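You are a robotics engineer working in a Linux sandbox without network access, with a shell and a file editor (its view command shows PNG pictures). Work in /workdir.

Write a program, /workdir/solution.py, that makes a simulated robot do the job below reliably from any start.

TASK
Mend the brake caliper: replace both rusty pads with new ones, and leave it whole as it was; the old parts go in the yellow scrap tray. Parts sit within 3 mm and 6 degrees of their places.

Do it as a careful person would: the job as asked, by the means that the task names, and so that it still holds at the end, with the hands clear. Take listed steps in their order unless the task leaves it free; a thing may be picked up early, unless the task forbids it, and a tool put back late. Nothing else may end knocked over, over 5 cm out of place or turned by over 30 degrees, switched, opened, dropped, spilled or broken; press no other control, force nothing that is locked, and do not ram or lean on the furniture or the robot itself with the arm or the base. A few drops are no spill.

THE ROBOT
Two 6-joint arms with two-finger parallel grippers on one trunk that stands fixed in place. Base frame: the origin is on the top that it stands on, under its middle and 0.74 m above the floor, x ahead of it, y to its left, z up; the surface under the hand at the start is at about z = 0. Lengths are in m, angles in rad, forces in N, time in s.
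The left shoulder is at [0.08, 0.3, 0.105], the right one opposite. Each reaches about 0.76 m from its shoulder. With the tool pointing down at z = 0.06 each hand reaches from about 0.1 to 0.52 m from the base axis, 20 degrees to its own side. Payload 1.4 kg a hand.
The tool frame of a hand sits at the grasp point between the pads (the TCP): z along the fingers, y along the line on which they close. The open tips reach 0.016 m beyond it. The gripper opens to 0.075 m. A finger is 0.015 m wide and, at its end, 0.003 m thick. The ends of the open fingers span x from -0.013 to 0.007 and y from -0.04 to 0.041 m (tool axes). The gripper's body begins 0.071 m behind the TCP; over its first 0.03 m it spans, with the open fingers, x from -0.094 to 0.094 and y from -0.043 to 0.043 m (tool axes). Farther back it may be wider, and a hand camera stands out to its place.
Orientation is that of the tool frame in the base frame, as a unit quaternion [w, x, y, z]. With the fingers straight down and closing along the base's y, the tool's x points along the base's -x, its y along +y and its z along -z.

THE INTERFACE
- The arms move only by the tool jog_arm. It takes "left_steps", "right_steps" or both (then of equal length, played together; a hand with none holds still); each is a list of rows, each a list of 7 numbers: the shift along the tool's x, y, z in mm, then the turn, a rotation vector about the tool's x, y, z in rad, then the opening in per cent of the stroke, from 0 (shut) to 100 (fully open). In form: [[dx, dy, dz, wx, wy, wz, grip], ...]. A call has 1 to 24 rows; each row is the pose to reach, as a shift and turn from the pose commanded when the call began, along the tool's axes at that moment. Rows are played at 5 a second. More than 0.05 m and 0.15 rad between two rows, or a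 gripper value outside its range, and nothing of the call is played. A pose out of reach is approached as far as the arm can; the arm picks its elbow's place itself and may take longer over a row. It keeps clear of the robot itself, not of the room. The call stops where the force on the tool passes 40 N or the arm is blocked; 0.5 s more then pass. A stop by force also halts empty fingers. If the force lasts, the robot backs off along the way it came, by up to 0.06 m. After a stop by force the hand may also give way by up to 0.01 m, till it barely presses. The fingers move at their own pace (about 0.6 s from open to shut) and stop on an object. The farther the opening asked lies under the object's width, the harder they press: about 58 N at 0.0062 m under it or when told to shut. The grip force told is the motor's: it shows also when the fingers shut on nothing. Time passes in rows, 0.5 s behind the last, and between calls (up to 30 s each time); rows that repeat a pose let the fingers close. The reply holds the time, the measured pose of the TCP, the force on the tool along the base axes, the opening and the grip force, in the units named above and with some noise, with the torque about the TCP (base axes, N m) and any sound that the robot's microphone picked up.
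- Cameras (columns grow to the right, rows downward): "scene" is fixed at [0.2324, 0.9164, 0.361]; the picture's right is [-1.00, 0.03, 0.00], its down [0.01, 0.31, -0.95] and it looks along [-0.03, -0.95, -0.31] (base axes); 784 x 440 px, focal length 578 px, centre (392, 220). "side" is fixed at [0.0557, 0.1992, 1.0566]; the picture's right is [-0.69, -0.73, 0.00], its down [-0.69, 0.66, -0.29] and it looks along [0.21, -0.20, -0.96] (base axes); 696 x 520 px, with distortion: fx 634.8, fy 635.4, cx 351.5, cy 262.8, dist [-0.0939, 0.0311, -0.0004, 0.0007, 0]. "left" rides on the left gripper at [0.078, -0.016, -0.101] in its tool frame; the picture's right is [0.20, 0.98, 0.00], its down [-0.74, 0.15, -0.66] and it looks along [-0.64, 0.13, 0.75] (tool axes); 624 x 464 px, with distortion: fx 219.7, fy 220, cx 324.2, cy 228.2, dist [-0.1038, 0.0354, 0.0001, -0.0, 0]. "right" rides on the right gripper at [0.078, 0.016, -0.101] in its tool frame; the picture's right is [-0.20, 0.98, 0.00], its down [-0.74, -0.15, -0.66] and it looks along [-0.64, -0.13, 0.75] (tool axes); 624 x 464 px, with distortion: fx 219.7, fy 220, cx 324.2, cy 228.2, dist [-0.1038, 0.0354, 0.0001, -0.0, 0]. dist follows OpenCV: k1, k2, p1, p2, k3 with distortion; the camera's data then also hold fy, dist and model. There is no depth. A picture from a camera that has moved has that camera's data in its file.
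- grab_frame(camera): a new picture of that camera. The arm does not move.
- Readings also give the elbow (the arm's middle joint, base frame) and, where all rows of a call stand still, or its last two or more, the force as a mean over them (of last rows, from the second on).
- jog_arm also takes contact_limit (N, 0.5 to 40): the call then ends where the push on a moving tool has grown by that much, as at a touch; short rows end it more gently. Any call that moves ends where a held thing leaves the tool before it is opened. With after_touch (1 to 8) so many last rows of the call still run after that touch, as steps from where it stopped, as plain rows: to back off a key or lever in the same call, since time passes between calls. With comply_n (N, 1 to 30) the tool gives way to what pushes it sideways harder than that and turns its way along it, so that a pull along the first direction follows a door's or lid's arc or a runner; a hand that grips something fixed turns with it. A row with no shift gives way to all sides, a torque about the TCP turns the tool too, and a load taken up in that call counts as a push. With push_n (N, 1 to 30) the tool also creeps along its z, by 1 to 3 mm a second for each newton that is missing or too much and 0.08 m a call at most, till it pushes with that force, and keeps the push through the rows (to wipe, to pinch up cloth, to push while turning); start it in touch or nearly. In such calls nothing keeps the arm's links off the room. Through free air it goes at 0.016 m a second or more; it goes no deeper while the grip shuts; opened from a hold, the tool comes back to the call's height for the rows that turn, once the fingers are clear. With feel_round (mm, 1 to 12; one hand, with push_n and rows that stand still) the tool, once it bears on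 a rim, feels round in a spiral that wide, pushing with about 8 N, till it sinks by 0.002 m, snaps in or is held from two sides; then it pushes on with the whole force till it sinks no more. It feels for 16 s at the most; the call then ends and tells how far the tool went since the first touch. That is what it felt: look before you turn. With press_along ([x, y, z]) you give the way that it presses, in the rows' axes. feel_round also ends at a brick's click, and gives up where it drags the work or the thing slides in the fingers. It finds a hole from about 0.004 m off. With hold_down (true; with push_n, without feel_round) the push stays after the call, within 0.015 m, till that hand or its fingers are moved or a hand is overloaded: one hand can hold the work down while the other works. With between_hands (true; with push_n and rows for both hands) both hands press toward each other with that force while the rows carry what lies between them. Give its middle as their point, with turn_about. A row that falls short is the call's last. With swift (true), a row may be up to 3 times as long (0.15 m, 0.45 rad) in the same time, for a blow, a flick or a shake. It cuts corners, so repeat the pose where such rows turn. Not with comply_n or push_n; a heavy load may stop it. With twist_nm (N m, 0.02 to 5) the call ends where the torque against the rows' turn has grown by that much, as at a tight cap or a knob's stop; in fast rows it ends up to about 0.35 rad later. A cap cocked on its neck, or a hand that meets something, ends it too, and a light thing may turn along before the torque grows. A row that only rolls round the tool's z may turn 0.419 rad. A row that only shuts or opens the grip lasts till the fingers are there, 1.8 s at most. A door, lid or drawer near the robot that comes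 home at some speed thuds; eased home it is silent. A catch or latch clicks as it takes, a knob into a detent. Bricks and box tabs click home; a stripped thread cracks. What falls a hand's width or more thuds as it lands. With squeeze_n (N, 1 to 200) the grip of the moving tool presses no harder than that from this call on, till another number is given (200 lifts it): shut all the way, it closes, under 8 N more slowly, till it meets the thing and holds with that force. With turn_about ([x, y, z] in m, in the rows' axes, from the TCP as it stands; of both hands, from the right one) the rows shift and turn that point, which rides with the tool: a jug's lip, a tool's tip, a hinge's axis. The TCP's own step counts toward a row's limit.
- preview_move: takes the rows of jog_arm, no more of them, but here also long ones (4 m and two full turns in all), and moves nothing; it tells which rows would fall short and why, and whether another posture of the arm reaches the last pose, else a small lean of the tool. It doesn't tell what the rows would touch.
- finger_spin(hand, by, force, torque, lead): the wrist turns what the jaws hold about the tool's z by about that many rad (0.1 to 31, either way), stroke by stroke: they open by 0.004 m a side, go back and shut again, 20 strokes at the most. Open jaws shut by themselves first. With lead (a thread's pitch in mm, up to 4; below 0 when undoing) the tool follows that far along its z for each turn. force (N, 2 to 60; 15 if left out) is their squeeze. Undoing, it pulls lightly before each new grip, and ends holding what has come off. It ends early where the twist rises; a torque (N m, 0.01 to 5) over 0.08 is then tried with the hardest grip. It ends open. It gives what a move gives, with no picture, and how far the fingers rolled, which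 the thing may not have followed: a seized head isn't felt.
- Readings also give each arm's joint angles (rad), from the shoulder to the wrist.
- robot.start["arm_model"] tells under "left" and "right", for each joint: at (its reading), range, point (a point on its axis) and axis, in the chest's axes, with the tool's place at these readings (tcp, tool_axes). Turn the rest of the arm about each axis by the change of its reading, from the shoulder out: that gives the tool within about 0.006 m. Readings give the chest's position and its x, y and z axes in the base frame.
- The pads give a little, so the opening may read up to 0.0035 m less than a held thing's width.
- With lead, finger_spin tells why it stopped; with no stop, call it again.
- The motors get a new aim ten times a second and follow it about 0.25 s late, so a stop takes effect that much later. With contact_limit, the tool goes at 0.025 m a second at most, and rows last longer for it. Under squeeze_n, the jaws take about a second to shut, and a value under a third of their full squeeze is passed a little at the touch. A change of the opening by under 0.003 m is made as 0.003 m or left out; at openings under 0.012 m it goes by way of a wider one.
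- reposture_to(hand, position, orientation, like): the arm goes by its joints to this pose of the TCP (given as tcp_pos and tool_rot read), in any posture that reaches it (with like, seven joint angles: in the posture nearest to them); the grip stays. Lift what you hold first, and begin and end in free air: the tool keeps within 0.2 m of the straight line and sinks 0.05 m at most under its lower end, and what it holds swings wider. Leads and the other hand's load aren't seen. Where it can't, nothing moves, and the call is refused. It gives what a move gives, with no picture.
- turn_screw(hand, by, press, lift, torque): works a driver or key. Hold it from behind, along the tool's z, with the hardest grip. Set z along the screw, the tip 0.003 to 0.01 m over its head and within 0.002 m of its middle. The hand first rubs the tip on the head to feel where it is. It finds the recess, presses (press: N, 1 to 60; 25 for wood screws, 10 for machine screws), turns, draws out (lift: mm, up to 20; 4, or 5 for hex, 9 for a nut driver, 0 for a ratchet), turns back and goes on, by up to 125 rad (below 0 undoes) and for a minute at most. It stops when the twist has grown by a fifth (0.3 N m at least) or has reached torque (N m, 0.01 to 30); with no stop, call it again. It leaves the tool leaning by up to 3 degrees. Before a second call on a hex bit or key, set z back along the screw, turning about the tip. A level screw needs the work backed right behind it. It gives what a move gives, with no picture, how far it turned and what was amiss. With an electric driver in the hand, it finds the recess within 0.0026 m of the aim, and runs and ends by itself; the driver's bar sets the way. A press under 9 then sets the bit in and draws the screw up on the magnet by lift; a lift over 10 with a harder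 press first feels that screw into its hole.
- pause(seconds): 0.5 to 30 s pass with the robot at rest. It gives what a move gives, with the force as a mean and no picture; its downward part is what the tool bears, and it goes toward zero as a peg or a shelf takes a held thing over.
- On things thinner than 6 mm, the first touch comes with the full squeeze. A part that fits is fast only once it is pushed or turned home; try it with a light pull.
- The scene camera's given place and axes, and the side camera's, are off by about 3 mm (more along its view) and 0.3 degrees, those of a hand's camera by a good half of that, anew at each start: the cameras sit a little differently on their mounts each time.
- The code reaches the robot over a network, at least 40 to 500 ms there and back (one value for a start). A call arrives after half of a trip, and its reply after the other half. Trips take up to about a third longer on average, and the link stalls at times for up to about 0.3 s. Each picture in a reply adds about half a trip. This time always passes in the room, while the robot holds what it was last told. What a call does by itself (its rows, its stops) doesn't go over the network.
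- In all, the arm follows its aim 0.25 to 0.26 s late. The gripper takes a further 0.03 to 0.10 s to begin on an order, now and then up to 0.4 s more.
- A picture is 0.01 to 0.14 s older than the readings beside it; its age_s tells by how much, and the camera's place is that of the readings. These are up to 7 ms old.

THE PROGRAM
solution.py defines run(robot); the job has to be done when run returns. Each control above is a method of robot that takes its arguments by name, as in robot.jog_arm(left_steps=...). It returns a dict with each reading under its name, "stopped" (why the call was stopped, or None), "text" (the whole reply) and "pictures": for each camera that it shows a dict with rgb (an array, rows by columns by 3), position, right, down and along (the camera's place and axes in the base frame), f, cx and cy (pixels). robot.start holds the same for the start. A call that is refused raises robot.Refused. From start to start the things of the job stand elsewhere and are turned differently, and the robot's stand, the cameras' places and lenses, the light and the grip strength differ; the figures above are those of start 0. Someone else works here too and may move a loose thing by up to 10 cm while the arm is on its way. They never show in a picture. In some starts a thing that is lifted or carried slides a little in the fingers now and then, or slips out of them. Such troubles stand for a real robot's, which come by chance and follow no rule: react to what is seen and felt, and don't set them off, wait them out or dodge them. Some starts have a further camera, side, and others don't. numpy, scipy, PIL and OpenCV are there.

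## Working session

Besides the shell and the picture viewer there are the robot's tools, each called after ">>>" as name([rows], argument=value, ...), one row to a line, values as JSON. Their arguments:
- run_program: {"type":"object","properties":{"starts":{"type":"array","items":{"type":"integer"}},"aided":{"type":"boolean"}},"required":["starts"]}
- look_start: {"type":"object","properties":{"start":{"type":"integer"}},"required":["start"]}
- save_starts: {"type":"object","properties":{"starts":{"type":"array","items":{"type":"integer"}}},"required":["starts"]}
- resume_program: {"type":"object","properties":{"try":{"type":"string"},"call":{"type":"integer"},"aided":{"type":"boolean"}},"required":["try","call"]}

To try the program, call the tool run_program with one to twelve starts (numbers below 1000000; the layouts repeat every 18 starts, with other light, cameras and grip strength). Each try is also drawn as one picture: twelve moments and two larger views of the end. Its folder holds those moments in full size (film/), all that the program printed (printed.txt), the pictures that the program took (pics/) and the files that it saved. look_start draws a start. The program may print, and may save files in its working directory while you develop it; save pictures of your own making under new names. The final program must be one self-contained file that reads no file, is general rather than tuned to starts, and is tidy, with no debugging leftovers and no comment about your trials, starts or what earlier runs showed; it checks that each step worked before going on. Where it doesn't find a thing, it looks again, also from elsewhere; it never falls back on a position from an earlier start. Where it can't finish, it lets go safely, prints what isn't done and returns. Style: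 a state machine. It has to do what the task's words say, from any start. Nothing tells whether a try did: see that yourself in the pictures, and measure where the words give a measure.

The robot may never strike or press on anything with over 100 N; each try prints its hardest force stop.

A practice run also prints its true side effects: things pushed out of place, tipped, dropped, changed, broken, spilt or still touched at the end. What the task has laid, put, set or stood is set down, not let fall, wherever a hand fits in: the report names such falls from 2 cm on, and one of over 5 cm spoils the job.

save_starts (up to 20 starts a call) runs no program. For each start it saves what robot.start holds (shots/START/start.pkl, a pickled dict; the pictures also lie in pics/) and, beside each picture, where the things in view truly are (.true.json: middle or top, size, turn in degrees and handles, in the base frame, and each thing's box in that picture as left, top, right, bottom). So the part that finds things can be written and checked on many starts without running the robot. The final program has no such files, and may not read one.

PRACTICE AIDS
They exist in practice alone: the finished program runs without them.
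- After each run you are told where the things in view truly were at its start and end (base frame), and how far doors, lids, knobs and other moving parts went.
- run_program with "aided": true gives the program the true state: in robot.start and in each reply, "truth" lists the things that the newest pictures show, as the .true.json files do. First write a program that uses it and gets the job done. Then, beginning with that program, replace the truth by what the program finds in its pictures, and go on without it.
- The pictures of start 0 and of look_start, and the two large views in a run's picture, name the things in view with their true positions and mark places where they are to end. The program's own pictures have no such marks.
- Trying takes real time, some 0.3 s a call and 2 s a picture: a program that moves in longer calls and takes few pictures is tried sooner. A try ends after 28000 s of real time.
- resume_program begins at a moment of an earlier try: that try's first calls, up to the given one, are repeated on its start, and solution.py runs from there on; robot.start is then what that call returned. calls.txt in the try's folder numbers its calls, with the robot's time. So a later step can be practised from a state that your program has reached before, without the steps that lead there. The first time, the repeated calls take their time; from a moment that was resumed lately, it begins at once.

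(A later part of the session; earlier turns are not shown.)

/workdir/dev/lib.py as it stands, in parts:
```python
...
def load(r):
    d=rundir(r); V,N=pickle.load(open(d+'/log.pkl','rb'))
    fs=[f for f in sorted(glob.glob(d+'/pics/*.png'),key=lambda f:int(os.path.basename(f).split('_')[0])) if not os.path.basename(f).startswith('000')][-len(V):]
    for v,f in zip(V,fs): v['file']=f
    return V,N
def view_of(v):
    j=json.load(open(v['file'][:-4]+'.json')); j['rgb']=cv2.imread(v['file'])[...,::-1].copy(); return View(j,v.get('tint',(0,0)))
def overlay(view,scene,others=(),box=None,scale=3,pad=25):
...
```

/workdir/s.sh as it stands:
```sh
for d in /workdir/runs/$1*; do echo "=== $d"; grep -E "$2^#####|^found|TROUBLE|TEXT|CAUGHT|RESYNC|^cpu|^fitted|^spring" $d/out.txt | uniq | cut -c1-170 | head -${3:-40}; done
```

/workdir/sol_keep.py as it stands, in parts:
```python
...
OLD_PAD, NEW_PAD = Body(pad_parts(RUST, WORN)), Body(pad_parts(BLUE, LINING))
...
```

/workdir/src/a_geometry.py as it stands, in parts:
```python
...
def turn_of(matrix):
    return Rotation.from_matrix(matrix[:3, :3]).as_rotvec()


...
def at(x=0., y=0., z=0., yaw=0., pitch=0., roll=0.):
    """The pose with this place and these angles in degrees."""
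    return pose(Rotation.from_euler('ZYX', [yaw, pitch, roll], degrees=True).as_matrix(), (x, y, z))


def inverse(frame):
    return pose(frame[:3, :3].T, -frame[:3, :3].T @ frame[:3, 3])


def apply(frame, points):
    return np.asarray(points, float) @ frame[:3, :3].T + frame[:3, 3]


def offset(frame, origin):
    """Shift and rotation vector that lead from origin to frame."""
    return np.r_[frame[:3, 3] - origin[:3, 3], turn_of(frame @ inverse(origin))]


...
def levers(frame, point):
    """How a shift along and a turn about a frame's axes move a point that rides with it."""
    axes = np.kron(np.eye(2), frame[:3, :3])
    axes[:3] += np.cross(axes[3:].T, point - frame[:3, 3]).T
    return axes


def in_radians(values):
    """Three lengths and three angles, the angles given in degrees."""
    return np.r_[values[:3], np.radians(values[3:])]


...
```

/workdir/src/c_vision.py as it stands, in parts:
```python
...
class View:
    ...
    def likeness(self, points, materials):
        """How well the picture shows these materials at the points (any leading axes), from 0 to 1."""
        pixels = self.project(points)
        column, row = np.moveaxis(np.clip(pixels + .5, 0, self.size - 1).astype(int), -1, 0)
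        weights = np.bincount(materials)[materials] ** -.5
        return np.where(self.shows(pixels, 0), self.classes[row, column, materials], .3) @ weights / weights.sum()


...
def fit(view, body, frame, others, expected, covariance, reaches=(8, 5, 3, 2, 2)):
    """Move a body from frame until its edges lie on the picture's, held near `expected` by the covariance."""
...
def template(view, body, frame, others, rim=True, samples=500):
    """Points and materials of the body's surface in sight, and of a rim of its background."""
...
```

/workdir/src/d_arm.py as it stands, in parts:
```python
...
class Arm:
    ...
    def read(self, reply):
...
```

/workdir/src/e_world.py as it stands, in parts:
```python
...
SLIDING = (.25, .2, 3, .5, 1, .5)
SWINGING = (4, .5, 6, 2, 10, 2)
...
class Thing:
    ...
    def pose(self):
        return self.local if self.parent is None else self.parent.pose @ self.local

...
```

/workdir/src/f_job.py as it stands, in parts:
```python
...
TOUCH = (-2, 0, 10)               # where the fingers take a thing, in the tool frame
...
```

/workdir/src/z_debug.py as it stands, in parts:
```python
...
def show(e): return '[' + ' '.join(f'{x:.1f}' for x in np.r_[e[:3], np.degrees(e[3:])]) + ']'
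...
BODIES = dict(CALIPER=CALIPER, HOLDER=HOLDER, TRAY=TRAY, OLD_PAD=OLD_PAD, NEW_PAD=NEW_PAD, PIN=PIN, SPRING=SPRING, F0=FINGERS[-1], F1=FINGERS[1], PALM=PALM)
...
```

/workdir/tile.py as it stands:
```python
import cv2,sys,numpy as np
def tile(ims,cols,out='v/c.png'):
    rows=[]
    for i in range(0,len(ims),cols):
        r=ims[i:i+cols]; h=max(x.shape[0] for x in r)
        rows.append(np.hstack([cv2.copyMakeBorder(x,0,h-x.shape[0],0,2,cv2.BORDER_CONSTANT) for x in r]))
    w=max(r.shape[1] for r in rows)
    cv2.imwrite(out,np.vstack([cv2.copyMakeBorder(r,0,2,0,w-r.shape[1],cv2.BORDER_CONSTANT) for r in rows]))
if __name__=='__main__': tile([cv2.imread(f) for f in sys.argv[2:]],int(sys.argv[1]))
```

```bash
cd /workdir && sh s.sh 034 "" 40; grep -n "seat_pad" runs/034_start129/out.txt
```

```text
=== /workdir/runs/034_start129
fitted [0.1 -0.1 -0.0 0.0 0.1 0.2] []
CAUGHT 4 0
CAUGHT 5 2.3
CAUGHT 5 -2.3
CAUGHT 4 4.5
CAUGHT 4 -4.5
TROUBLE the new pad does not go in []
CAUGHT 4 0
CAUGHT 5 2.3
CAUGHT 5 -2.3
CAUGHT 4 4.5
CAUGHT 4 -4.5
TROUBLE the new pad does not go in []
fitted [-0.1 -0.0 0.0 -0.0 0.4 0.1] []
spring [0.5 -0.1 -0.2 0.0 -0.3 -0.5] []
cpu 66.06 clock 795.5
=== /workdir/runs/034_start153
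TEXT left hand out of reach, approached as far as the arm can: row 8 (row 8: joint 4 at its end (1 is at the shoulder); short by 0.009 m and 0.0 rad)
TEXT left hand out of reach, approached as far as the arm can: row 8 (row 8: joint 4 at its end (1 is at the shoulder); short by 0.004 m and 0.0 rad)
fitted [-0.1 -0.2 0.0 0.0 -0.0 0.2] []
fitted [-0.0 0.1 -0.0 -0.1 0.4 0.4] []
spring [0.1 0.4 -0.2 0.3 -0.3 0.6] []
cpu 57.92 clock 511.3
224:== seat_pad new pad -1 352.4
289:== seat_pad new pad 1 473.6
326:== seat_pad new pad 1 530.6
390:== seat_pad new pad 1 619.5
```

```bash
cd /workdir && sed -n 224,420p runs/034_start129/out.txt | cut -c1-170
```

```text
== seat_pad new pad -1 352.4
  #47 n85 new pad q0.84 n144 l0.82 [-0.1 -0.1 -0.1 0.0 0.1 -0.1] 
    in hand [-0.4 -0.0 -0.9 0.2 0.6 0.1] 4.7
  #47 n86 caliper q0.69 n505 l0.70 [1.5 -0.5 0.9 -0.2 -0.0 0.3] 
  #48 n87 new pad q0.86 n149 l0.79 [0.1 -0.1 -0.1 0.1 -0.0 0.0] 
    in hand [-0.5 0.0 -0.8 0.2 0.7 0.1] 4.7
  #48 n88 caliper q0.70 n478 l0.80 [0.5 -0.4 0.3 -0.1 0.0 -0.1] 
  #49 n89 new pad q0.81 n143 l0.79 [0.0 -0.1 -0.1 -0.0 -0.0 -0.0] 
    in hand [-0.6 0.0 -0.8 0.2 0.7 0.1] 4.7
  #49 n90 caliper q0.70 n450 l0.73 [-1.2 -1.3 0.3 -0.1 0.1 -0.2] 
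  lower 8 [-1.0 0.4 8.3 0.2 -0.1 0.1] [2.0, -0.9, -2.1]
  lower 5 [-1.2 0.2 5.3 0.2 -0.1 0.1] [1.7, -1.0, -2.6]
  lower 2 [-0.6 0.4 3.0 0.2 -0.1 0.1] [1.8, -1.7, -1.2]
  lower 0 [-0.1 -0.6 1.3 0.0 -0.1 -0.0] [0.0, 0.3, -1.8]
  lower 6 [0.7 -0.4 7.6 -0.1 -0.3 0.0] [-0.6, 0.5, -2.1]
  lower 3 [0.6 -0.2 4.8 -0.1 -0.3 0.0] [1.1, -1.6, -1.6]
  lower 1 [0.6 -0.4 3.1 -0.1 -0.3 0.0] [0.6, -0.2, -1.3]
  lower 0 [0.3 -0.4 1.5 -0.1 -0.3 0.0] [2.0, -0.8, -2.4]
  lower 28 [0.2 0.6 28.7 -0.0 -0.3 0.1] [0.7, -2.2, -2.1]
  lower 19 [-0.6 0.1 20.0 -0.0 -0.3 0.0] [1.0, -1.1, -1.2]
  lower 10 [-0.3 0.4 12.0 -0.1 -0.4 0.1] [0.0, 0.0, -0.1]
  lower 3 [-0.4 0.3 5.0 -0.0 -0.3 0.1] [-0.1, 0.2, -1.7]
  lower 0 [-0.5 0.3 3.2 0.1 -0.2 0.0] [-0.3, 0.3, -1.3]
  lower -2 [-0.5 -0.2 0.0 0.1 -0.2 0.1] [0.6, -0.2, -0.9]
  lower -4 [-0.2 0.6 -1.4 0.2 -0.1 0.1] [-0.5, 0.2, 1.1]
  lower -6 [-0.5 0.5 -1.8 0.2 -0.1 0.1] [0.5, 0.3, 6.3]
  #50 n91 caliper q0.72 n471 l0.75 [-0.9 -0.4 -0.3 0.0 0.1 -0.0] 
  #50 n92 new pad q0.90 n185 l0.76 [0.1 -0.1 -0.0 0.0 0.1 0.2] 
fitted [0.1 -0.1 -0.0 0.0 0.1 0.2] []
== take new pad 1 399.0
stopover right 7.0 25.0 0 17.94 34.87
  #51 n93 holder q0.79 n535 l0.78 [-2.1 -1.3 -0.0 0.0 0.3 -0.0] 
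  #51 n94 new pad q0.84 n312 l0.86 [-0.2 -0.0 -0.0 -0.1 0.1 -0.3] 
  #52 n95 holder q0.81 n523 l0.78 [0.0 0.1 -0.0 0.0 0.0 -0.0] 
  #52 n96 new pad q0.83 n272 l0.92 [-0.0 -0.0 0.0 -0.0 0.0 0.0] 
  #53 n97 holder q0.83 n451 l0.78 [0.0 0.7 -0.3 -0.0 0.0 0.1] 
  #53 n98 new pad q0.80 n207 l0.85 [0.1 0.1 0.1 -0.0 -0.0 0.2] 
grasp new pad 4.7 [-0.0 -0.6 -0.6 0.1 0.1 -0.3]
  #54 n99 new pad q0.87 n190 l0.87 [0.3 -0.2 0.7 -0.3 -0.3 0.1] 
    in hand [0.1 0.0 -0.7 -0.2 -0.4 -0.1] 4.7
== set_down new pad 1 419.6
spot [ 155. -140.] -165.0 1.0
  #55 n100 new pad q0.78 n175 l0.83 [-0.1 0.0 -0.3 0.1 0.1 -0.3] 
bare 0.82 0.96
  lower 28 [0.1 0.3 29.3 -0.0 -0.2 -0.0] [0.4, 0.5, -1.7]
  lower 16 [-0.3 0.5 18.4 -0.1 -0.1 -0.0] [0.0, -0.1, -1.8]
  lower 4 [-0.1 -0.7 5.7 -0.1 -0.1 -0.3] [-1.2, 1.2, -0.8]
  lower 2 [-0.2 -0.2 5.0 -0.1 -0.1 -0.2] [0.8, -1.3, 6.8]
  lower -1 [-1.0 -0.2 4.0 -0.1 -0.0 -0.1] [1.0, -3.2, 14.8]
  #56 n101 caliper q0.68 n749 l0.90 [-1.7 2.1 -0.3 0.2 0.2 0.2] BAD
  #56 n102 caliper q0.66 n739 l0.90 [-1.7 2.0 -0.2 0.2 0.2 0.2] 
  #56 n103 new pad q0.90 n318 l0.87 [0.5 1.3 0.0 -0.1 0.4 -0.2] 
== take new pad 1 441.5
  #57 n104 caliper q0.73 n406 l0.77 [-0.6 -2.9 1.2 -0.5 -0.0 0.0] BAD
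  #57 n105 caliper q0.72 n400 l0.76 [-0.6 -2.9 1.3 -0.4 -0.0 0.0] 
  #57 n106 new pad q0.93 n349 l0.78 [0.8 -3.1 0.1 0.0 -0.1 0.2] 
  #58 n107 caliper q0.59 n244 l0.84 [0.9 -1.1 0.7 -0.2 -0.0 0.2] BAD
  #58 n108 caliper q0.59 n243 l0.82 [0.8 -1.1 0.8 -0.2 -0.1 0.2] 
  #58 n109 new pad q0.89 n259 l0.78 [-0.1 -0.2 0.2 -0.0 0.0 -0.1] 
  #59 n110 caliper q0.74 n260 l0.86 [0.1 -0.9 0.8 -0.2 -0.1 -0.0] BAD
  #59 n111 caliper q0.71 n256 l0.86 [0.2 -0.9 0.7 -0.2 -0.1 -0.0] 
  #59 n112 new pad q0.86 n235 l0.75 [-0.1 -0.0 0.4 -0.0 0.1 -0.1] 
grasp new pad 4.7 [0.4 -0.0 -0.8 0.1 0.1 -0.2]
  #60 n113 new pad q0.86 n158 l0.77 [0.5 -0.3 1.5 -0.3 -0.3 -0.1] 
    in hand [-0.1 0.1 -1.5 -0.3 -0.4 0.1] 4.7
== seat_pad new pad 1 473.6
  #61 n114 new pad q0.72 n169 l0.77 [-0.3 0.2 -0.2 0.0 0.2 -0.1] 
    in hand [0.1 -0.0 -1.3 -0.1 -0.3 0.2] 4.7
  #61 n115 caliper q0.69 n423 l0.70 [-0.0 -0.9 -0.1 -0.1 0.1 -0.0] 
  #62 n116 new pad q0.70 n170 l0.74 [-0.1 0.3 -0.4 0.0 0.0 0.0] 
    in hand [0.3 -0.1 -0.9 -0.1 -0.3 0.2] 4.7
  #62 n117 caliper q0.68 n391 l0.68 [1.4 0.4 0.6 -0.1 -0.1 0.1] 
  #63 n118 new pad q0.79 n183 l0.74 [-0.1 0.4 -0.7 0.2 -0.0 -0.0] 
    in hand [0.6 -0.1 -0.1 -0.1 -0.1 0.2] 4.7
  #63 n119 caliper q0.64 n385 l0.73 [0.1 0.3 -0.5 0.0 0.1 0.1] 
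  lower 8 [-0.6 -0.4 8.5 0.1 0.0 -0.1] [2.3, -2.4, -1.1]
  lower 5 [1.2 -1.4 5.4 -0.2 -0.0 -0.1] [1.3, -1.6, -0.2]
  lower 2 [0.8 -1.2 3.4 -0.3 -0.1 -0.2] [2.0, -3.7, 0.6]
  lower 0 [0.7 -1.3 2.7 -0.6 -0.3 -0.2] [2.5, -1.1, 4.0]
CAUGHT 4 0
  lower 7 [-0.1 -0.1 6.8 0.2 -0.1 0.2] [0.7, -1.1, -1.4]
  lower 4 [0.4 -0.0 3.4 0.1 -0.0 0.3] [2.2, -1.8, 0.6]
  lower 2 [-0.3 0.1 2.8 -0.1 -0.2 0.3] [1.6, -0.7, 4.2]
  lower 0 [-0.4 0.0 2.5 -0.2 -0.3 0.2] [1.2, 0.4, 5.4]
CAUGHT 5 2.3
  lower 7 [0.1 0.4 9.4 -0.1 -0.0 0.2] [2.5, -1.8, 4.7]
  lower 4 [0.1 0.3 8.9 -0.3 -0.3 0.2] [0.8, -0.6, 6.0]
CAUGHT 5 -2.3
  lower 8 [-0.1 1.7 6.5 0.2 0.2 -0.1] [2.5, -3.2, -0.4]
  lower 5 [0.2 0.8 3.9 0.3 0.1 -0.1] [0.6, -1.6, 0.6]
  lower 3 [-0.8 0.4 2.9 0.3 0.1 -0.1] [1.6, 0.2, 1.7]
  lower 0 [-0.7 0.4 2.4 0.2 0.1 -0.1] [0.4, -1.0, 4.0]
  lower 0 [-0.5 0.3 2.3 0.2 0.1 -0.1] [1.6, -0.7, 5.4]
  lower 6 [-4.7 1.3 8.9 0.1 1.2 0.2] [1.0, 0.7, 7.7]
  lower 3 [-4.9 1.1 8.0 0.1 1.4 0.1] [-2.5, 3.6, 7.8]
CAUGHT 4 4.5
  lower 9 [0.3 -0.4 9.7 -0.1 -0.0 -0.3] [1.9, -2.3, 0.4]
  lower 6 [0.0 -0.0 9.0 -0.3 -0.2 -0.3] [2.2, -0.8, 5.7]
  lower 3 [0.5 -0.3 8.8 -0.7 -0.3 -0.4] [1.7, -0.7, 7.9]
CAUGHT 4 -4.5
TROUBLE the new pad does not go in []
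== regroup new pad 1 530.6
== seat_pad new pad 1 530.6
  #64 n120 new pad q0.77 n177 l0.77 [-0.2 1.0 -0.1 0.7 0.2 0.1] 
    in hand [0.9 -0.2 -0.0 0.1 0.6 0.2] 4.7
  #64 n121 caliper q0.67 n390 l0.64 [-1.4 -1.1 0.2 -0.1 0.1 -0.2] 
  #65 n122 new pad q0.79 n188 l0.75 [0.1 0.6 -0.1 0.4 -0.1 0.1] 
    in hand [1.1 -0.2 0.0 0.0 1.0 0.1] 4.7
  #65 n123 caliper q0.66 n390 l0.73 [0.2 -1.2 0.8 -0.2 -0.1 -0.1] 
  #66 n124 new pad q0.79 n187 l0.76 [0.0 0.6 -0.1 0.4 -0.1 0.0] 
    in hand [1.3 -0.2 0.1 -0.0 1.4 0.1] 4.7
  #66 n125 caliper q0.64 n366 l0.76 [0.7 0.9 -0.6 0.1 0.0 0.1] 
  lower 8 [0.2 -0.3 8.9 -0.2 -0.1 0.1] [-0.7, -0.4, -1.9]
  lower 5 [0.3 -0.1 4.6 -0.1 0.0 0.1] [2.0, -1.5, -0.8]
  lower 3 [-0.3 0.3 3.0 -0.1 -0.0 -0.0] [0.7, -2.7, 0.4]
  lower 0 [-0.6 -1.6 2.6 -0.4 -0.2 0.1] [2.1, -0.7, 4.7]
  lower 0 [-0.1 -1.2 2.6 -0.5 -0.2 0.2] [0.5, -1.4, 4.5]
CAUGHT 4 0
  lower 7 [-1.3 0.4 4.9 -0.0 0.2 -0.1] [2.1, -1.6, -1.5]
  lower 4 [-1.1 0.4 2.9 -0.0 0.2 -0.1] [2.0, -2.0, 1.5]
  lower 2 [-1.4 0.6 2.2 0.2 0.3 0.1] [-2.8, 3.5, -1.0]
  lower 0 [-0.7 1.1 1.9 0.2 0.3 0.1] [-2.0, 2.8, 3.6]
  lower 6 [-6.2 1.7 8.8 0.2 1.4 0.2] [0.2, 0.2, 8.4]
  lower 3 [-6.4 1.2 8.0 0.2 1.5 0.1] [-3.0, 4.3, 7.7]
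CAUGHT 5 2.3
  lower 9 [-1.1 0.4 9.1 -0.1 -0.0 -0.1] [1.6, -2.2, -2.1]
  lower 6 [0.5 -0.8 6.6 -0.4 -0.3 -0.3] [1.9, -2.7, -0.2]
  lower 3 [0.1 -1.6 3.8 -0.5 -0.2 -0.3] [1.6, -2.2, -2.0]
  lower 0 [0.4 -1.2 3.1 -0.7 -0.3 -0.2] [1.5, -3.0, 3.0]
  lower 0 [0.3 -1.1 2.9 -0.8 -0.4 -0.2] [0.9, -1.5, 1.7]
CAUGHT 5 -2.3
  lower 9 [0.7 0.4 10.1 -0.1 -0.0 -0.0] [-1.0, 0.7, -2.3]
  lower 6 [-0.7 2.6 7.6 0.3 0.1 0.0] [0.7, -0.1, 1.8]
  lower 3 [-1.0 2.3 6.8 0.2 0.1 -0.0] [1.9, 0.5, 6.0]
CAUGHT 4 4.5
  lower 7 [0.8 0.3 9.4 -0.2 -0.1 -0.1] [1.3, -0.1, 2.9]
  lower 4 [0.8 -0.1 8.9 -0.5 -0.2 0.1] [0.2, -0.5, 6.1]
CAUGHT 4 -4.5
TROUBLE the new pad does not go in []
== regroup new pad 1 588.8
== unload new pad 1 588.8
stopover left 25 25.0 0 25.0 52.36
== set_down new pad 1 588.8
spot [ 140. -110.] -165.0 1.0
  #67 n126 new pad q0.84 n136 l0.77 [0.1 0.3 -0.1 0.2 -0.1 -0.0] 
bare 0.8 0.98
  lower 28 [-0.4 1.2 28.9 0.1 0.0 0.2] [-0.6, 0.0, -0.9]
  lower 16 [-0.1 0.4 18.1 0.1 0.0 0.2] [0.6, -0.2, -1.7]
  lower 4 [0.6 -3.3 7.8 -0.7 -0.0 0.1] [0.2, -1.4, 3.0]
  lower 2 [0.8 -5.5 7.1 -1.4 -0.5 -0.2] [-0.4, -1.6, 6.3]
  #68 n127 caliper q0.68 n294 l0.87 [-0.3 -2.0 1.9 -0.4 -0.0 0.0] BAD
  #68 n128 caliper q0.68 n290 l0.87 [-0.3 -2.0 1.8 -0.4 -0.0 0.0] 
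  #68 n129 new pad q0.88 n264 l0.77 [0.5 -4.8 0.1 -0.1 0.2 -0.3] 
== take new pad 1 605.0
  #69 n130 caliper q0.72 n442 l0.85 [1.6 0.2 0.6 -0.1 -0.0 0.3] BAD
  #69 n131 caliper q0.73 n443 l0.85 [1.4 0.3 0.7 -0.1 -0.1 0.3] 
  #69 n132 new pad q0.95 n333 l0.86 [0.5 0.1 -0.0 -0.1 0.3 0.4] 
  #70 n133 caliper q0.72 n319 l0.84 [0.3 -0.5 0.5 -0.1 -0.0 0.0] BAD
  #70 n134 caliper q0.71 n315 l0.84 [0.3 -0.5 0.5 -0.1 -0.0 0.0] 
  #70 n135 new pad q0.91 n255 l0.77 [-0.4 -0.3 0.2 -0.0 0.1 -0.2] 
  #71 n136 caliper q0.69 n304 l0.88 [-0.3 -0.5 0.2 -0.1 -0.0 -0.1] BAD
  #71 n137 caliper q0.69 n302 l0.88 [-0.2 -0.5 0.2 -0.1 -0.0 -0.1] 
  #71 n138 new pad q0.85 n208 l0.77 [0.1 0.0 0.2 -0.0 0.1 -0.1] 
grasp new pad 4.9 [-0.7 -0.3 -0.1 -0.1 -0.3 0.3]
  #72 n139 new pad q0.86 n150 l0.77 [0.1 0.1 1.0 0.0 -0.1 -0.3] 
    in hand [0.1 0.1 -1.0 -0.1 -0.0 0.3] 4.9
== seat_pad new pad 1 619.5
  #73 n140 new pad q0.85 n209 l0.81 [-0.1 0.1 0.2 -0.1 -0.0 -0.0] 
    in hand [0.4 0.0 -1.3 -0.1 -0.1 0.3] 4.9
  #73 n141 caliper q0.71 n420 l0.75 [-0.4 -0.6 0.2 -0.1 0.0 -0.1] 
  #74 n142 new pad q0.80 n212 l0.77 [-0.1 0.1 0.2 -0.1 0.0 0.0] 
    in hand [0.7 -0.1 -1.4 -0.1 -0.3 0.3] 4.9
  #74 n143 caliper q0.66 n414 l0.69 [0.6 -0.3 0.5 -0.1 -0.1 0.0] 
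  #75 n144 new pad q0.82 n214 l0.76 [-0.1 0.1 0.1 -0.0 0.0 0.0] 
    in hand [0.8 -0.1 -1.6 -0.0 -0.3 0.3] 4.9
  #75 n145 caliper q0.67 n390 l0.71 [-0.2 -0.1 -0.0 -0.0 0.0 -0.0] 
  lower 8 [-1.0 0.3 6.8 -0.1 0.0 -0.1] [1.8, -1.9, -1.5]
  lower 5 [-0.4 -0.3 4.3 -0.2 -0.0 -0.1] [0.8, -0.5, -1.5]
  lower 2 [0.1 0.1 2.2 -0.2 -0.0 0.1] [1.8, -2.8, -0.6]
  lower 0 [0.5 0.2 -0.1 -0.2 -0.0 0.1] [-0.4, -0.2, -1.8]
  lower 4 [-0.4 -1.0 4.7 -0.3 0.2 0.0] [0.8, -1.3, -2.0]
  lower 2 [-0.4 0.0 1.4 -0.2 0.3 0.0] [-2.4, 1.3, -4.5]
  lower 0 [-0.0 0.3 0.7 -0.2 0.3 0.0] [1.7, -1.5, -1.4]
  lower 27 [0.6 -0.2 26.4 -0.3 0.2 -0.0] [2.8, -2.5, -1.6]
  lower 18 [-0.3 -0.5 17.1 -0.5 0.0 -0.2] [2.0, -2.0, -0.5]
  lower 9 [0.3 0.3 9.0 -0.5 0.0 -0.1] [1.1, -0.8, -1.3]
  lower 3 [0.2 0.2 3.9 -0.5 0.0 -0.1] [0.5, -0.8, -1.5]
  lower 0 [-0.4 -0.5 1.0 -0.7 0.0 -0.1] [-0.1, 0.1, -1.1]
  lower -2 [-0.1 -0.3 -0.3 -0.7 0.0 -0.1] [0.2, 0.2, -1.1]
  lower -4 [-0.2 -0.9 -1.0 -0.8 -0.0 -0.2] [1.2, -1.3, 6.3]
  #76 n146 caliper q0.65 n375 l0.76 [0.1 1.0 -1.2 0.2 0.0 0.0] BAD
  #76 n147 caliper q0.65 n374 l0.73 [0.0 1.0 -1.1 0.1 0.1 0.0] 
  #76 n148 new pad q0.56 n173 l0.83 [-0.1 -0.0 0.0 -0.0 0.4 0.1] 
fitted [-0.1 -0.0 0.0 -0.0 0.4 0.1] []
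== take spring 0 656.2
  #77 n149 caliper q0.82 n696 l0.86 [-0.5 -1.1 0.6 -0.1 0.0 -0.1] 
  #77 n150 spring q0.81 n238 l0.82 [0.0 -0.2 0.0 -0.0 0.0 0.0] 
```

```bash
cd /workdir && cat ov.py | head -50; python ov.py 034_start129 2 1 v63 v66 v75 v49
```

```text
# ov.py RUN COLS SCALE n3 n5 v7 ...  (nK: note overlay, eK: with expected too, vK: plain view)
exec(open('/workdir/dev/lib.py').read())
V,N=load(sys.argv[1]); ims=[]; sc=int(sys.argv[3])
for a in sys.argv[4:]:
    k=int(a[1:])
    if a[0]=='v': im=cv2.imread(V[k]['file']); im=cv2.resize(im[:330,60:560],None,fx=sc,fy=sc,interpolation=cv2.INTER_CUBIC)
    else:
        n=N[k]; B=BODIES[n['body']]
        im=overlay(view_of(V[n['view']]),[(B,n['pose'])]+([(B,n['expected'])] if a[0]=='e' else []),[(BODIES[b],T) for b,T in n['others'] if b],scale=sc).copy()
    cv2.putText(im,a,(3,14),0,.5,(255,255,255),2); ims.append(im)
tile(ims,int(sys.argv[2]))
```

View /workdir/v/c.png

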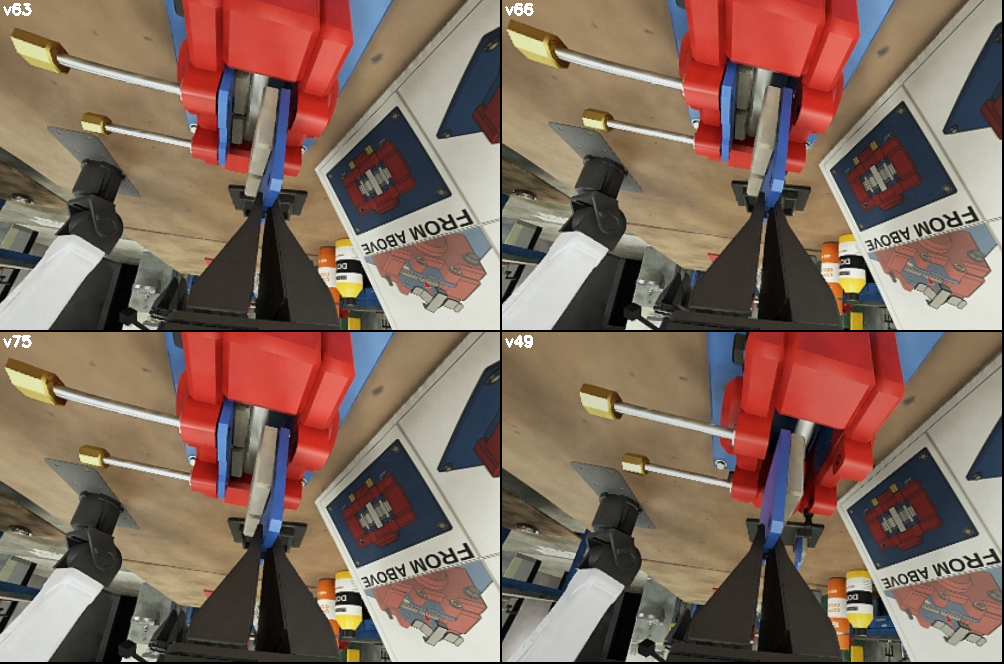

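```bash
cd /workdir && cat > /tmp/z.py <<'E'
exec(open('/workdir/dev/lib.py').read())
V,N=load('034_start129'); ims=[]
for v in (63,66,75):
    im=cv2.imread(V[v]['file']); ims.append(cv2.resize(im[40:230,250:390],None,fx=4,fy=4,interpolation=cv2.INTER_CUBIC))
tile(ims,3)
np.set_printoptions(precision=2,suppress=True)
for a,b in ((118,119),(124,125),(144,145),(89,90)):
    T=inverse(N[b]['pose'])@N[a]['pose']
    print(a,T[:3,3],np.degrees(turn_of(T@at(yaw=180) if a!=89 else T)), 'tool', (inverse(N[b]['pose'])@inverse(V[N[a]['view']]['mount']))[:3,3], np.degrees(N[b]['d']))
E
python /tmp/z.py; ls runs/034_start129; grep -n "" runs/034_start129/calls.txt | sed -n 1,3p
```

```text
118 [17.06  0.93 83.07] [ 0.16  0.15 -0.06] tool [ 14.87   6.92 148.63] [-0.95  0.91 -0.23  1.42 -0.79  0.29]
124 [16.42  0.25 84.09] [ 0.42 -0.04 -0.08] tool [ 14.12   5.39 149.76] [-1.12  0.89 -0.21  1.43 -0.69  0.26]
144 [16.97 -0.09 82.67] [-0.12  0.03 -0.08] tool [ 14.59   5.92 146.78] [-1.04  0.92 -0.22  1.41 -0.74  0.3 ]
89 [-16.48   1.02  82.66] [0.13 0.07 0.21] tool [-14.01   8.3  147.46] [-0.86  0.88 -0.21  1.37 -0.73  0.25]
calls.txt
film
film.png
log.pkl
out.txt
pics
printed.txt
solution.py
1:1 2.3 s jog_arm
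2:2 2.6 s grab_frame
3:3 5.6 s jog_arm
```

View /workdir/v/c.png

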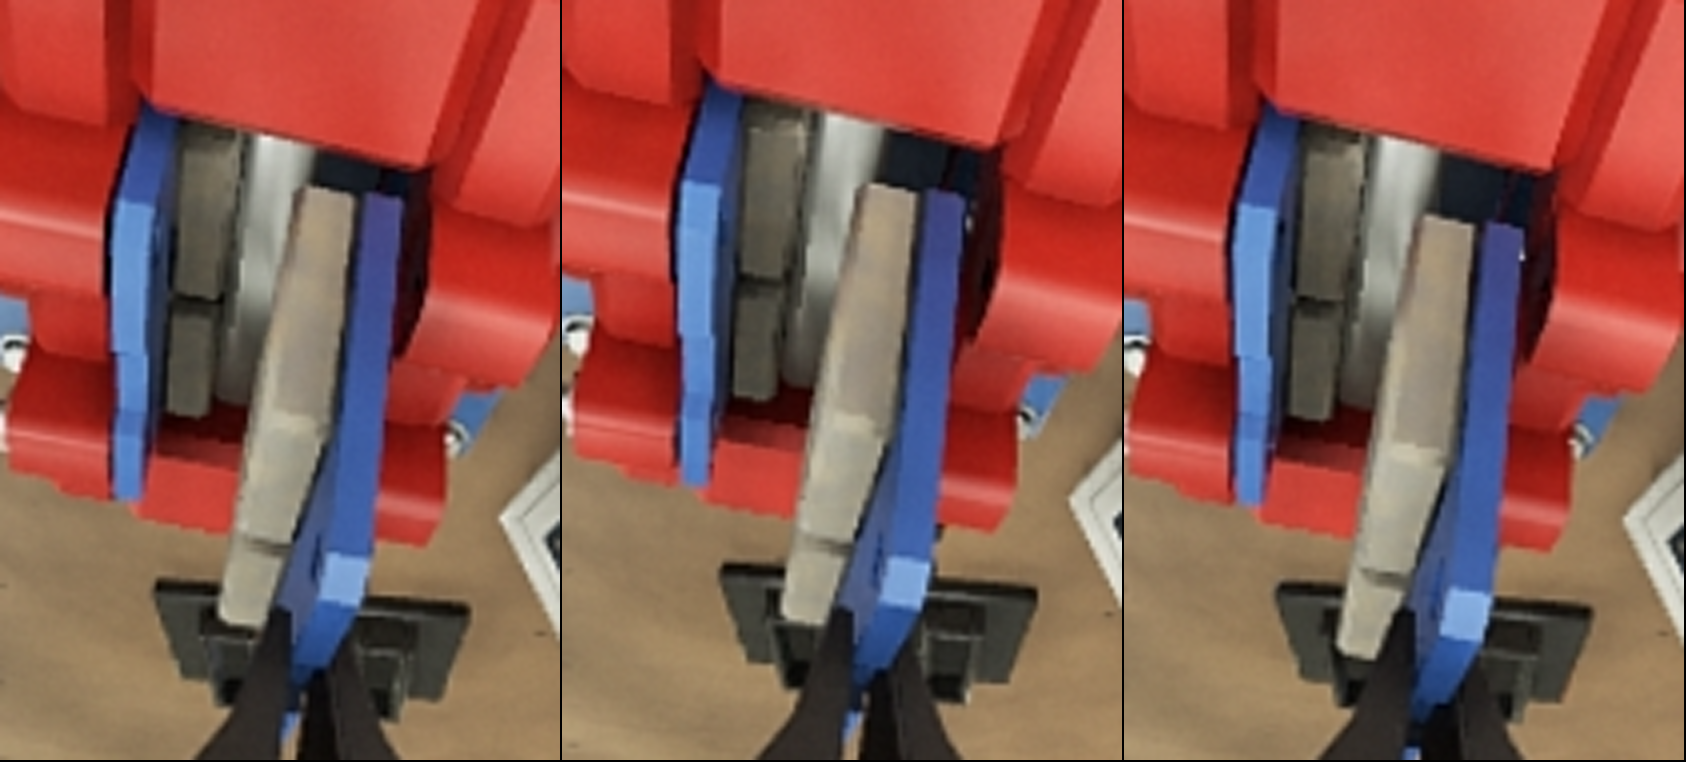

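```bash
cd /workdir && cat dev/lib.py; python ov.py 034_start129 3 4 n113 n114 n118 n124 n140 n144
```

```text
import os, sys, glob, json
sys.path.insert(0,'/workdir')
from tile import tile
exec(''.join(open(f).read() for f in sorted(glob.glob('/workdir/src/[a-z]_*.py'))).replace("OUT = open('out.txt', 'w')","OUT = sys.stdout"),globals())
def rundir(r): return sorted(glob.glob(f'/workdir/runs/{r}*'))[-1]
def load(r):
    d=rundir(r); V,N=pickle.load(open(d+'/log.pkl','rb'))
    fs=[f for f in sorted(glob.glob(d+'/pics/*.png'),key=lambda f:int(os.path.basename(f).split('_')[0])) if not os.path.basename(f).startswith('000')][-len(V):]
    for v,f in zip(V,fs): v['file']=f
    return V,N
def view_of(v):
    j=json.load(open(v['file'][:-4]+'.json')); j['rgb']=cv2.imread(v['file'])[...,::-1].copy(); return View(j,v.get('tint',(0,0)))
def overlay(view,scene,others=(),box=None,scale=3,pad=25):
    im=cv2.resize((view.image[...,::-1]*255).astype(np.uint8),None,fx=scale,fy=scale,interpolation=cv2.INTER_CUBIC); allp=[]
    for n,(b,T) in enumerate(scene):
        e=visible_edges(view,b,T,list(others)); allp.append(np.clip(view.project(apply(T,b.corners)),0,view.size))
        if e is None: continue
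        for p in (e[1]+.5)*scale-.5: cv2.circle(im,(int(round(p[0]*16)),int(round(p[1]*16))),14,[(0,255,0),(255,0,255),(255,255,0),(0,255,255),(0,0,255)][n%5],-1,cv2.LINE_AA,4)
    if box is None:
        p=np.vstack(allp); box=np.r_[np.maximum(p.min(0)-pad,0),p.max(0)+pad].astype(int)
    return im[box[1]*scale:box[3]*scale,box[0]*scale:box[2]*scale]
```

View /workdir/v/c.png

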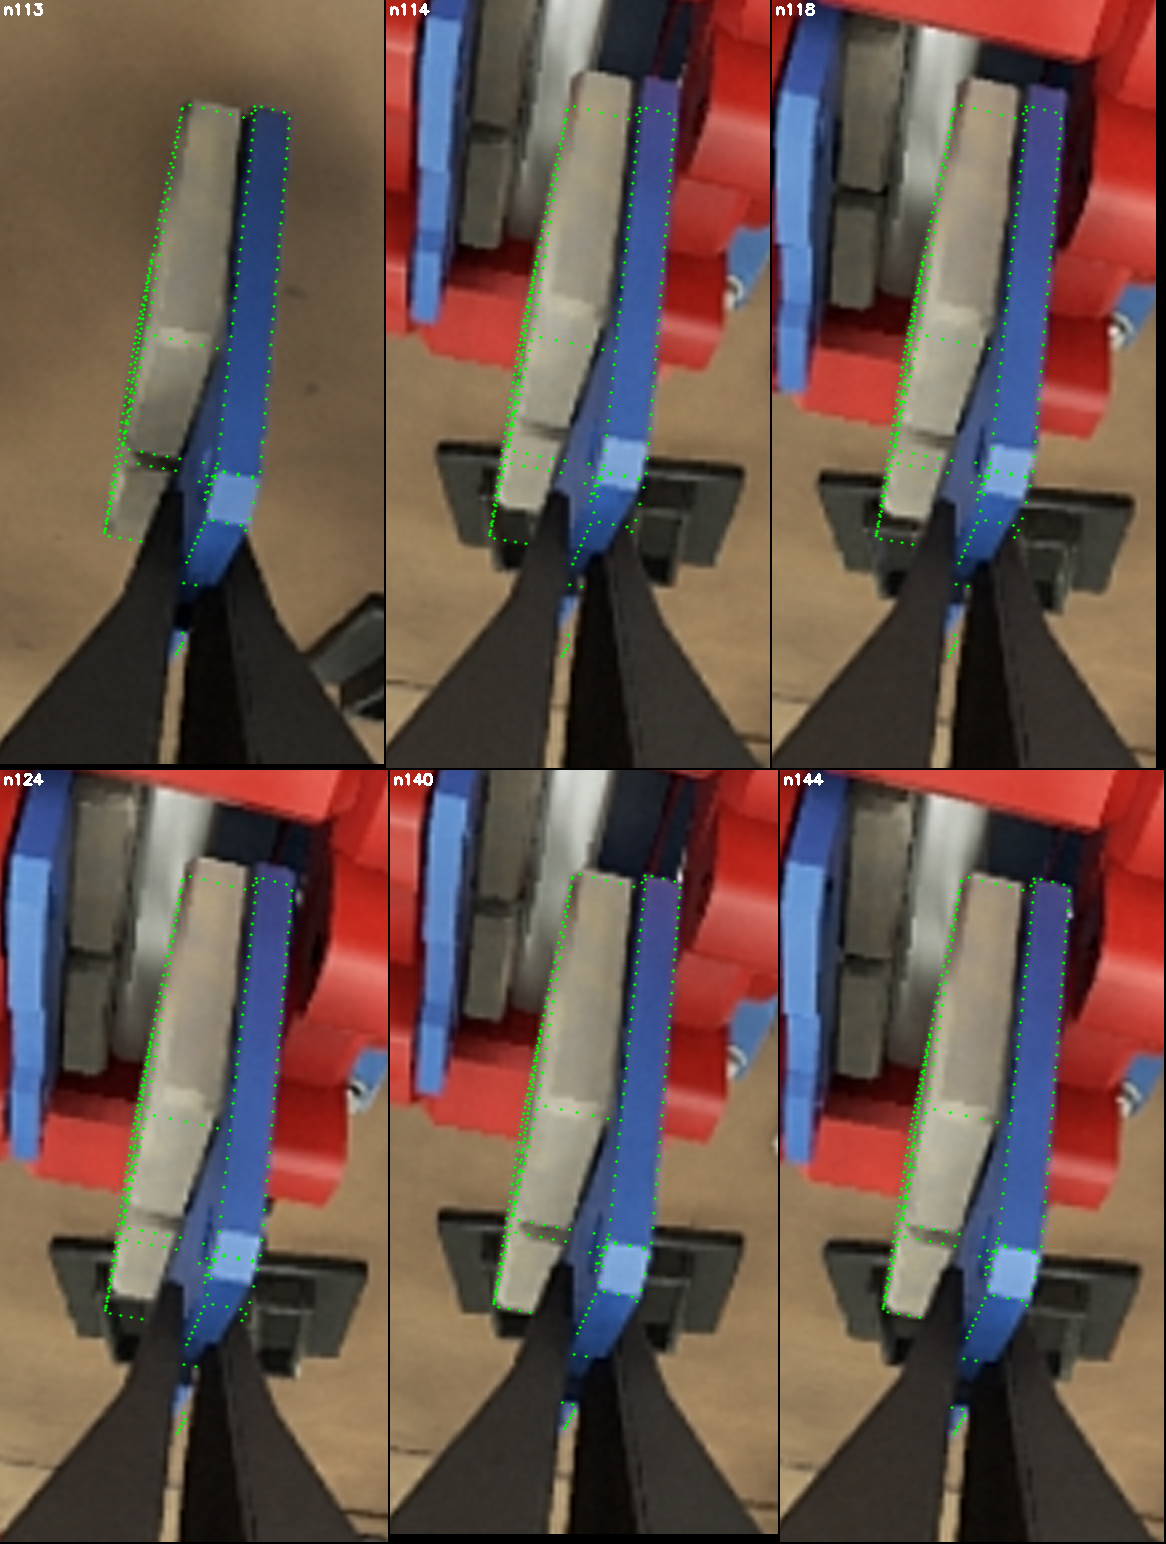

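```bash
cd /workdir && cat > /tmp/z.py <<'E'
exec(open('/workdir/dev/lib.py').read())
V,N=load('034_start129')
for k in (113,114,116,118,120,124,140):
    n=N[k]; v=V[n['view']]; view=view_of(v); others=[(BODIES[b],T) for b,T in n['others'] if b]
    tool=inverse(v['mount']); pivot=tool@at(*TOUCH,pitch=-30)
    down=inverse(n['camera'])[:3,:3]@[0,0,-1]
    if pivot[:3,2]@down<.9: pivot=tool@at(*TOUCH,pitch=30)
    e=n['expected']; J=levers(pivot,apply(e,NEW_PAD.middle))
    print(k,pivot[:3,2]@down)
    for name,sp in (('slide',np.hypot(SLIDING,(.4,.2,.4,.3,1,.3))),('swing',SWINGING)):
        cov=J@np.diag(in_radians(sp)**2)@J.T
        for z in (0,4,8,12):
            r=fit(view,NEW_PAD,pivot@at(z=z)@inverse(pivot)@e,others,e,cov,(6,4,3,2,2))
            t=template(view,NEW_PAD,r.pose,others,False)
            print('  ',name,z,round(r.quality,2),r.count,round(view.likeness(*t),2),show(offset(inverse(pivot)@r.pose@inverse(e)@pivot,np.eye(4))))
E
python /tmp/z.py
```

```text
113 0.9997999790749308
   slide 0 0.85 154 0.78 [0.0 0.1 -1.3 -0.1 0.1 0.1]
   slide 4 0.85 155 0.78 [0.0 0.1 -1.3 -0.1 0.1 0.1]
   slide 8 0.85 156 0.78 [0.0 0.1 -1.3 -0.1 0.1 0.1]
   slide 12 0.85 156 0.78 [0.0 0.1 -1.3 -0.1 0.1 0.1]
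   swing 0 0.85 162 0.78 [0.2 0.1 -1.8 -0.3 -0.5 0.1]
   swing 4 0.87 158 0.77 [0.1 0.1 -1.7 -0.3 -0.4 0.1]
   swing 8 0.8 155 0.77 [0.8 0.0 -1.7 -0.1 0.2 -0.0]
   swing 12 0.77 145 0.81 [0.8 0.1 -0.3 0.2 2.3 -0.1]
114 0.9996583003454684
   slide 0 0.72 166 0.76 [0.0 -0.1 0.3 0.2 0.0 0.0]
   slide 4 0.71 165 0.76 [0.0 -0.1 0.3 0.2 0.0 0.0]
   slide 8 0.72 166 0.76 [0.0 -0.1 0.4 0.2 0.0 0.0]
   slide 12 0.72 167 0.76 [0.0 -0.1 0.3 0.2 0.0 0.0]
   swing 0 0.78 188 0.79 [1.0 -0.1 0.3 0.4 3.2 -0.2]
   swing 4 0.79 186 0.75 [1.1 -0.2 1.9 0.3 2.0 -0.1]
   swing 8 0.81 194 0.81 [1.4 -0.2 2.4 0.3 2.8 -0.3]
   swing 12 0.8 189 0.81 [1.2 -0.2 1.9 0.3 2.4 -0.2]
116 0.9998454344478429
   slide 0 0.69 168 0.74 [0.0 -0.0 0.5 0.1 0.1 -0.0]
   slide 4 0.68 167 0.74 [0.0 -0.0 0.4 0.1 0.1 -0.0]
   slide 8 0.69 169 0.74 [0.0 -0.0 0.6 0.0 0.1 -0.0]
   slide 12 0.69 169 0.74 [0.0 -0.0 0.6 0.0 0.1 -0.0]
   swing 0 0.8 187 0.78 [1.2 -0.1 0.9 0.1 2.6 -0.3]
   swing 4 0.79 188 0.77 [1.4 -0.1 0.9 0.1 2.6 -0.4]
   swing 8 0.78 195 0.76 [1.6 -0.1 1.9 0.1 3.2 -0.4]
   swing 12 0.78 184 0.77 [1.4 -0.1 1.4 0.1 1.8 -0.3]
118 0.9999237991946446
   slide 0 0.74 178 0.74 [0.0 -0.0 0.5 0.0 0.1 0.0]
   slide 4 0.74 178 0.75 [0.0 -0.0 0.5 0.0 0.1 0.0]
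   slide 8 0.75 179 0.75 [0.0 -0.0 0.5 0.0 0.1 0.0]
   slide 12 0.73 177 0.75 [0.0 -0.0 0.5 0.0 0.1 0.0]
   swing 0 0.83 198 0.77 [1.6 -0.1 1.2 0.1 3.4 -0.4]
   swing 4 0.82 199 0.77 [1.7 -0.1 1.2 0.1 3.4 -0.5]
   swing 8 0.86 206 0.81 [1.4 -0.1 3.6 0.1 3.1 -0.4]
   swing 12 0.83 201 0.77 [1.7 -0.1 1.2 0.1 3.2 -0.4]
120 0.9999611451698436
   slide 0 0.72 168 0.78 [0.0 -0.0 0.0 0.1 0.1 0.0]
   slide 4 0.73 169 0.78 [0.0 -0.0 0.0 0.1 0.1 0.0]
   slide 8 0.73 169 0.78 [0.0 -0.0 0.0 0.1 0.1 0.0]
   slide 12 0.73 169 0.78 [0.0 -0.0 0.1 0.1 0.1 0.0]
   swing 0 0.8 192 0.8 [1.2 -0.1 0.8 0.2 3.6 -0.4]
   swing 4 0.81 202 0.84 [1.2 -0.0 3.5 0.1 2.6 -0.3]
   swing 8 0.8 208 0.83 [1.3 -0.0 3.6 0.1 2.2 -0.3]
   swing 12 0.8 200 0.82 [1.3 -0.1 3.2 0.1 2.0 -0.3]
124 0.999869125775672
   slide 0 0.78 184 0.76 [0.0 -0.0 0.1 -0.1 0.2 0.0]
   slide 4 0.78 184 0.76 [0.0 -0.0 0.1 -0.1 0.2 0.0]
   slide 8 0.77 182 0.76 [0.0 -0.0 0.1 -0.1 0.2 0.0]
   slide 12 0.78 183 0.76 [0.0 -0.0 0.1 -0.1 0.2 0.0]
   swing 0 0.82 198 0.77 [1.1 -0.0 0.3 0.1 3.0 -0.4]
   swing 4 0.85 206 0.81 [0.9 -0.0 2.7 -0.1 2.3 -0.3]
   swing 8 0.84 205 0.81 [0.9 -0.0 2.7 -0.0 2.3 -0.3]
   swing 12 0.87 209 0.81 [0.9 -0.0 2.7 -0.0 2.3 -0.3]
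140 0.9997601442953237
   slide 0 0.82 203 0.81 [0.0 -0.0 -0.1 0.0 -0.0 0.0]
   slide 4 0.83 204 0.81 [0.0 -0.0 -0.1 0.0 -0.0 0.0]
   slide 8 0.83 205 0.81 [0.0 -0.0 -0.1 0.0 -0.0 0.0]
   slide 12 0.82 203 0.81 [0.0 -0.0 -0.1 0.0 -0.0 0.0]
   swing 0 0.85 208 0.81 [0.8 -0.1 -0.6 -0.0 -0.3 -0.0]
   swing 4 0.89 212 0.79 [1.4 -0.1 -0.6 -0.0 0.3 -0.2]
   swing 8 0.87 209 0.79 [1.4 -0.1 -0.6 -0.0 0.3 -0.2]
   swing 12 0.88 210 0.79 [1.4 -0.1 -0.6 -0.0 0.3 -0.2]
```

```bash
cd /workdir && cat > /tmp/z.py <<'E'
exec(open('/workdir/dev/lib.py').read())
V,N=load('034_start129'); ims=[]
for k in (114,118,124,140):
    n=N[k]; v=V[n['view']]; view=view_of(v); others=[(BODIES[b],T) for b,T in n['others'] if b]
    tool=inverse(v['mount']); pivot=tool@at(*TOUCH,pitch=-30)
    down=inverse(n['camera'])[:3,:3]@[0,0,-1]
    if pivot[:3,2]@down<.9: pivot=tool@at(*TOUCH,pitch=30)
    e=n['expected']; J=levers(pivot,apply(e,NEW_PAD.middle))
    print(k, (inverse(pivot)@tool)[:3,2])
    cov=J@np.diag(in_radians((2,.5,2,1,2,1))**2)@J.T; res=[]
    t0=time.time()
    for x,z,p in itertools.product((-4,0,4),(0,3,6,9,12),(-4,0,4)):
        s=pivot@at(x=x,z=z,pitch=p)@inverse(pivot)@e
        r=fit(view,NEW_PAD,s,others,s,cov,(4,3,2,2))
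        t=template(view,NEW_PAD,r.pose,others,False)
        res.append((r.quality*r.count**.5,r.quality,r.count,view.likeness(*t),(x,z,p),show(offset(inverse(pivot)@r.pose@inverse(e)@pivot,np.eye(4))),r.pose))
    res.sort(key=lambda a:-a[0]); print(time.time()-t0)
    for a in res[:6]: print('   ',np.round(a[:4],2),a[4],a[5])
    ims.append(overlay(view,[(NEW_PAD,res[0][-1])],others,scale=4))
tile(ims,4)
E
python /tmp/z.py
```

```text
114 [-0.5   0.    0.87]
1.7891578674316406
    [ 11.88   0.82 210.     0.8 ] (0, 6, 0) [0.5 -0.1 5.7 0.2 1.0 0.0]
    [ 11.84   0.85 194.     0.78] (4, 6, 0) [3.1 -0.2 5.6 0.2 0.1 -0.3]
    [ 11.73   0.84 195.     0.84] (0, 6, 4) [0.2 -0.1 5.9 0.2 3.8 -0.1]
    [ 11.69   0.84 192.     0.83] (4, 3, 4) [3.3 -0.3 3.3 0.4 3.7 -0.6]
    [ 11.44   0.8  203.     0.78] (4, 3, 0) [3.7 -0.4 3.5 0.1 0.5 -0.4]
    [ 11.29   0.81 192.     0.79] (4, 0, 4) [3.4 -0.3 0.4 0.4 3.5 -0.6]
118 [-0.5   0.    0.87]
1.797917366027832
    [ 12.71   0.87 213.     0.75] (4, 3, 0) [3.5 -0.2 2.8 -0.1 0.4 -0.4]
    [ 12.16   0.85 204.     0.74] (4, 0, 0) [4.0 -0.3 0.1 -0.0 0.3 -0.5]
    [ 12.11   0.85 203.     0.76] (0, 6, 0) [0.6 0.0 5.7 0.0 0.5 -0.1]
    [ 12.07   0.85 201.     0.78] (0, 3, 4) [0.1 -0.1 3.3 0.1 4.2 -0.3]
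    [ 11.99   0.85 201.     0.81] (0, 6, 4) [-0.2 0.0 5.4 0.0 3.7 -0.2]
    [ 11.9    0.86 192.     0.79] (4, 3, 4) [3.5 -0.2 2.6 0.2 3.5 -0.7]
124 [-0.5   0.    0.87]
1.708566665649414
    [ 12.29   0.86 204.     0.8 ] (0, 3, 4) [-0.0 0.0 2.9 0.0 3.7 -0.2]
    [ 11.83   0.83 203.     0.78] (4, 0, 0) [3.8 -0.3 0.6 -0.1 -0.2 -0.5]
    [ 11.73   0.81 210.     0.76] (0, 3, 0) [0.5 -0.0 3.2 -0.1 0.2 -0.0]
    [ 11.68   0.83 196.     0.79] (4, 3, 0) [3.4 -0.2 2.6 -0.0 0.4 -0.5]
    [ 11.53   0.82 198.     0.77] (0, 0, 4) [0.5 -0.0 0.6 0.1 4.0 -0.3]
    [ 11.31   0.8  201.     0.73] (4, 0, -4) [4.3 -0.2 0.6 -0.3 -3.6 -0.3]
140 [-0.5   0.    0.87]
1.6919991970062256
    [ 12.07   0.84 206.     0.81] (0, 0, 0) [0.3 -0.1 -0.2 -0.0 -0.1 0.0]
    [ 12.07   0.84 207.     0.81] (4, 0, 4) [3.1 -0.2 0.1 0.2 3.1 -0.7]
    [ 11.78   0.85 193.     0.83] (0, 0, 4) [-0.3 -0.1 -0.3 0.1 3.5 -0.2]
    [ 11.71   0.86 187.     0.79] (4, 0, -4) [3.5 -0.2 0.2 -0.1 -3.8 -0.3]
    [ 11.29   0.81 192.     0.78] (4, 0, 0) [3.1 -0.2 -0.6 -0.0 -0.1 -0.4]
    [ 11.17   0.82 184.     0.76] (4, 3, 0) [3.2 -0.2 2.9 -0.1 -0.2 -0.6]
```

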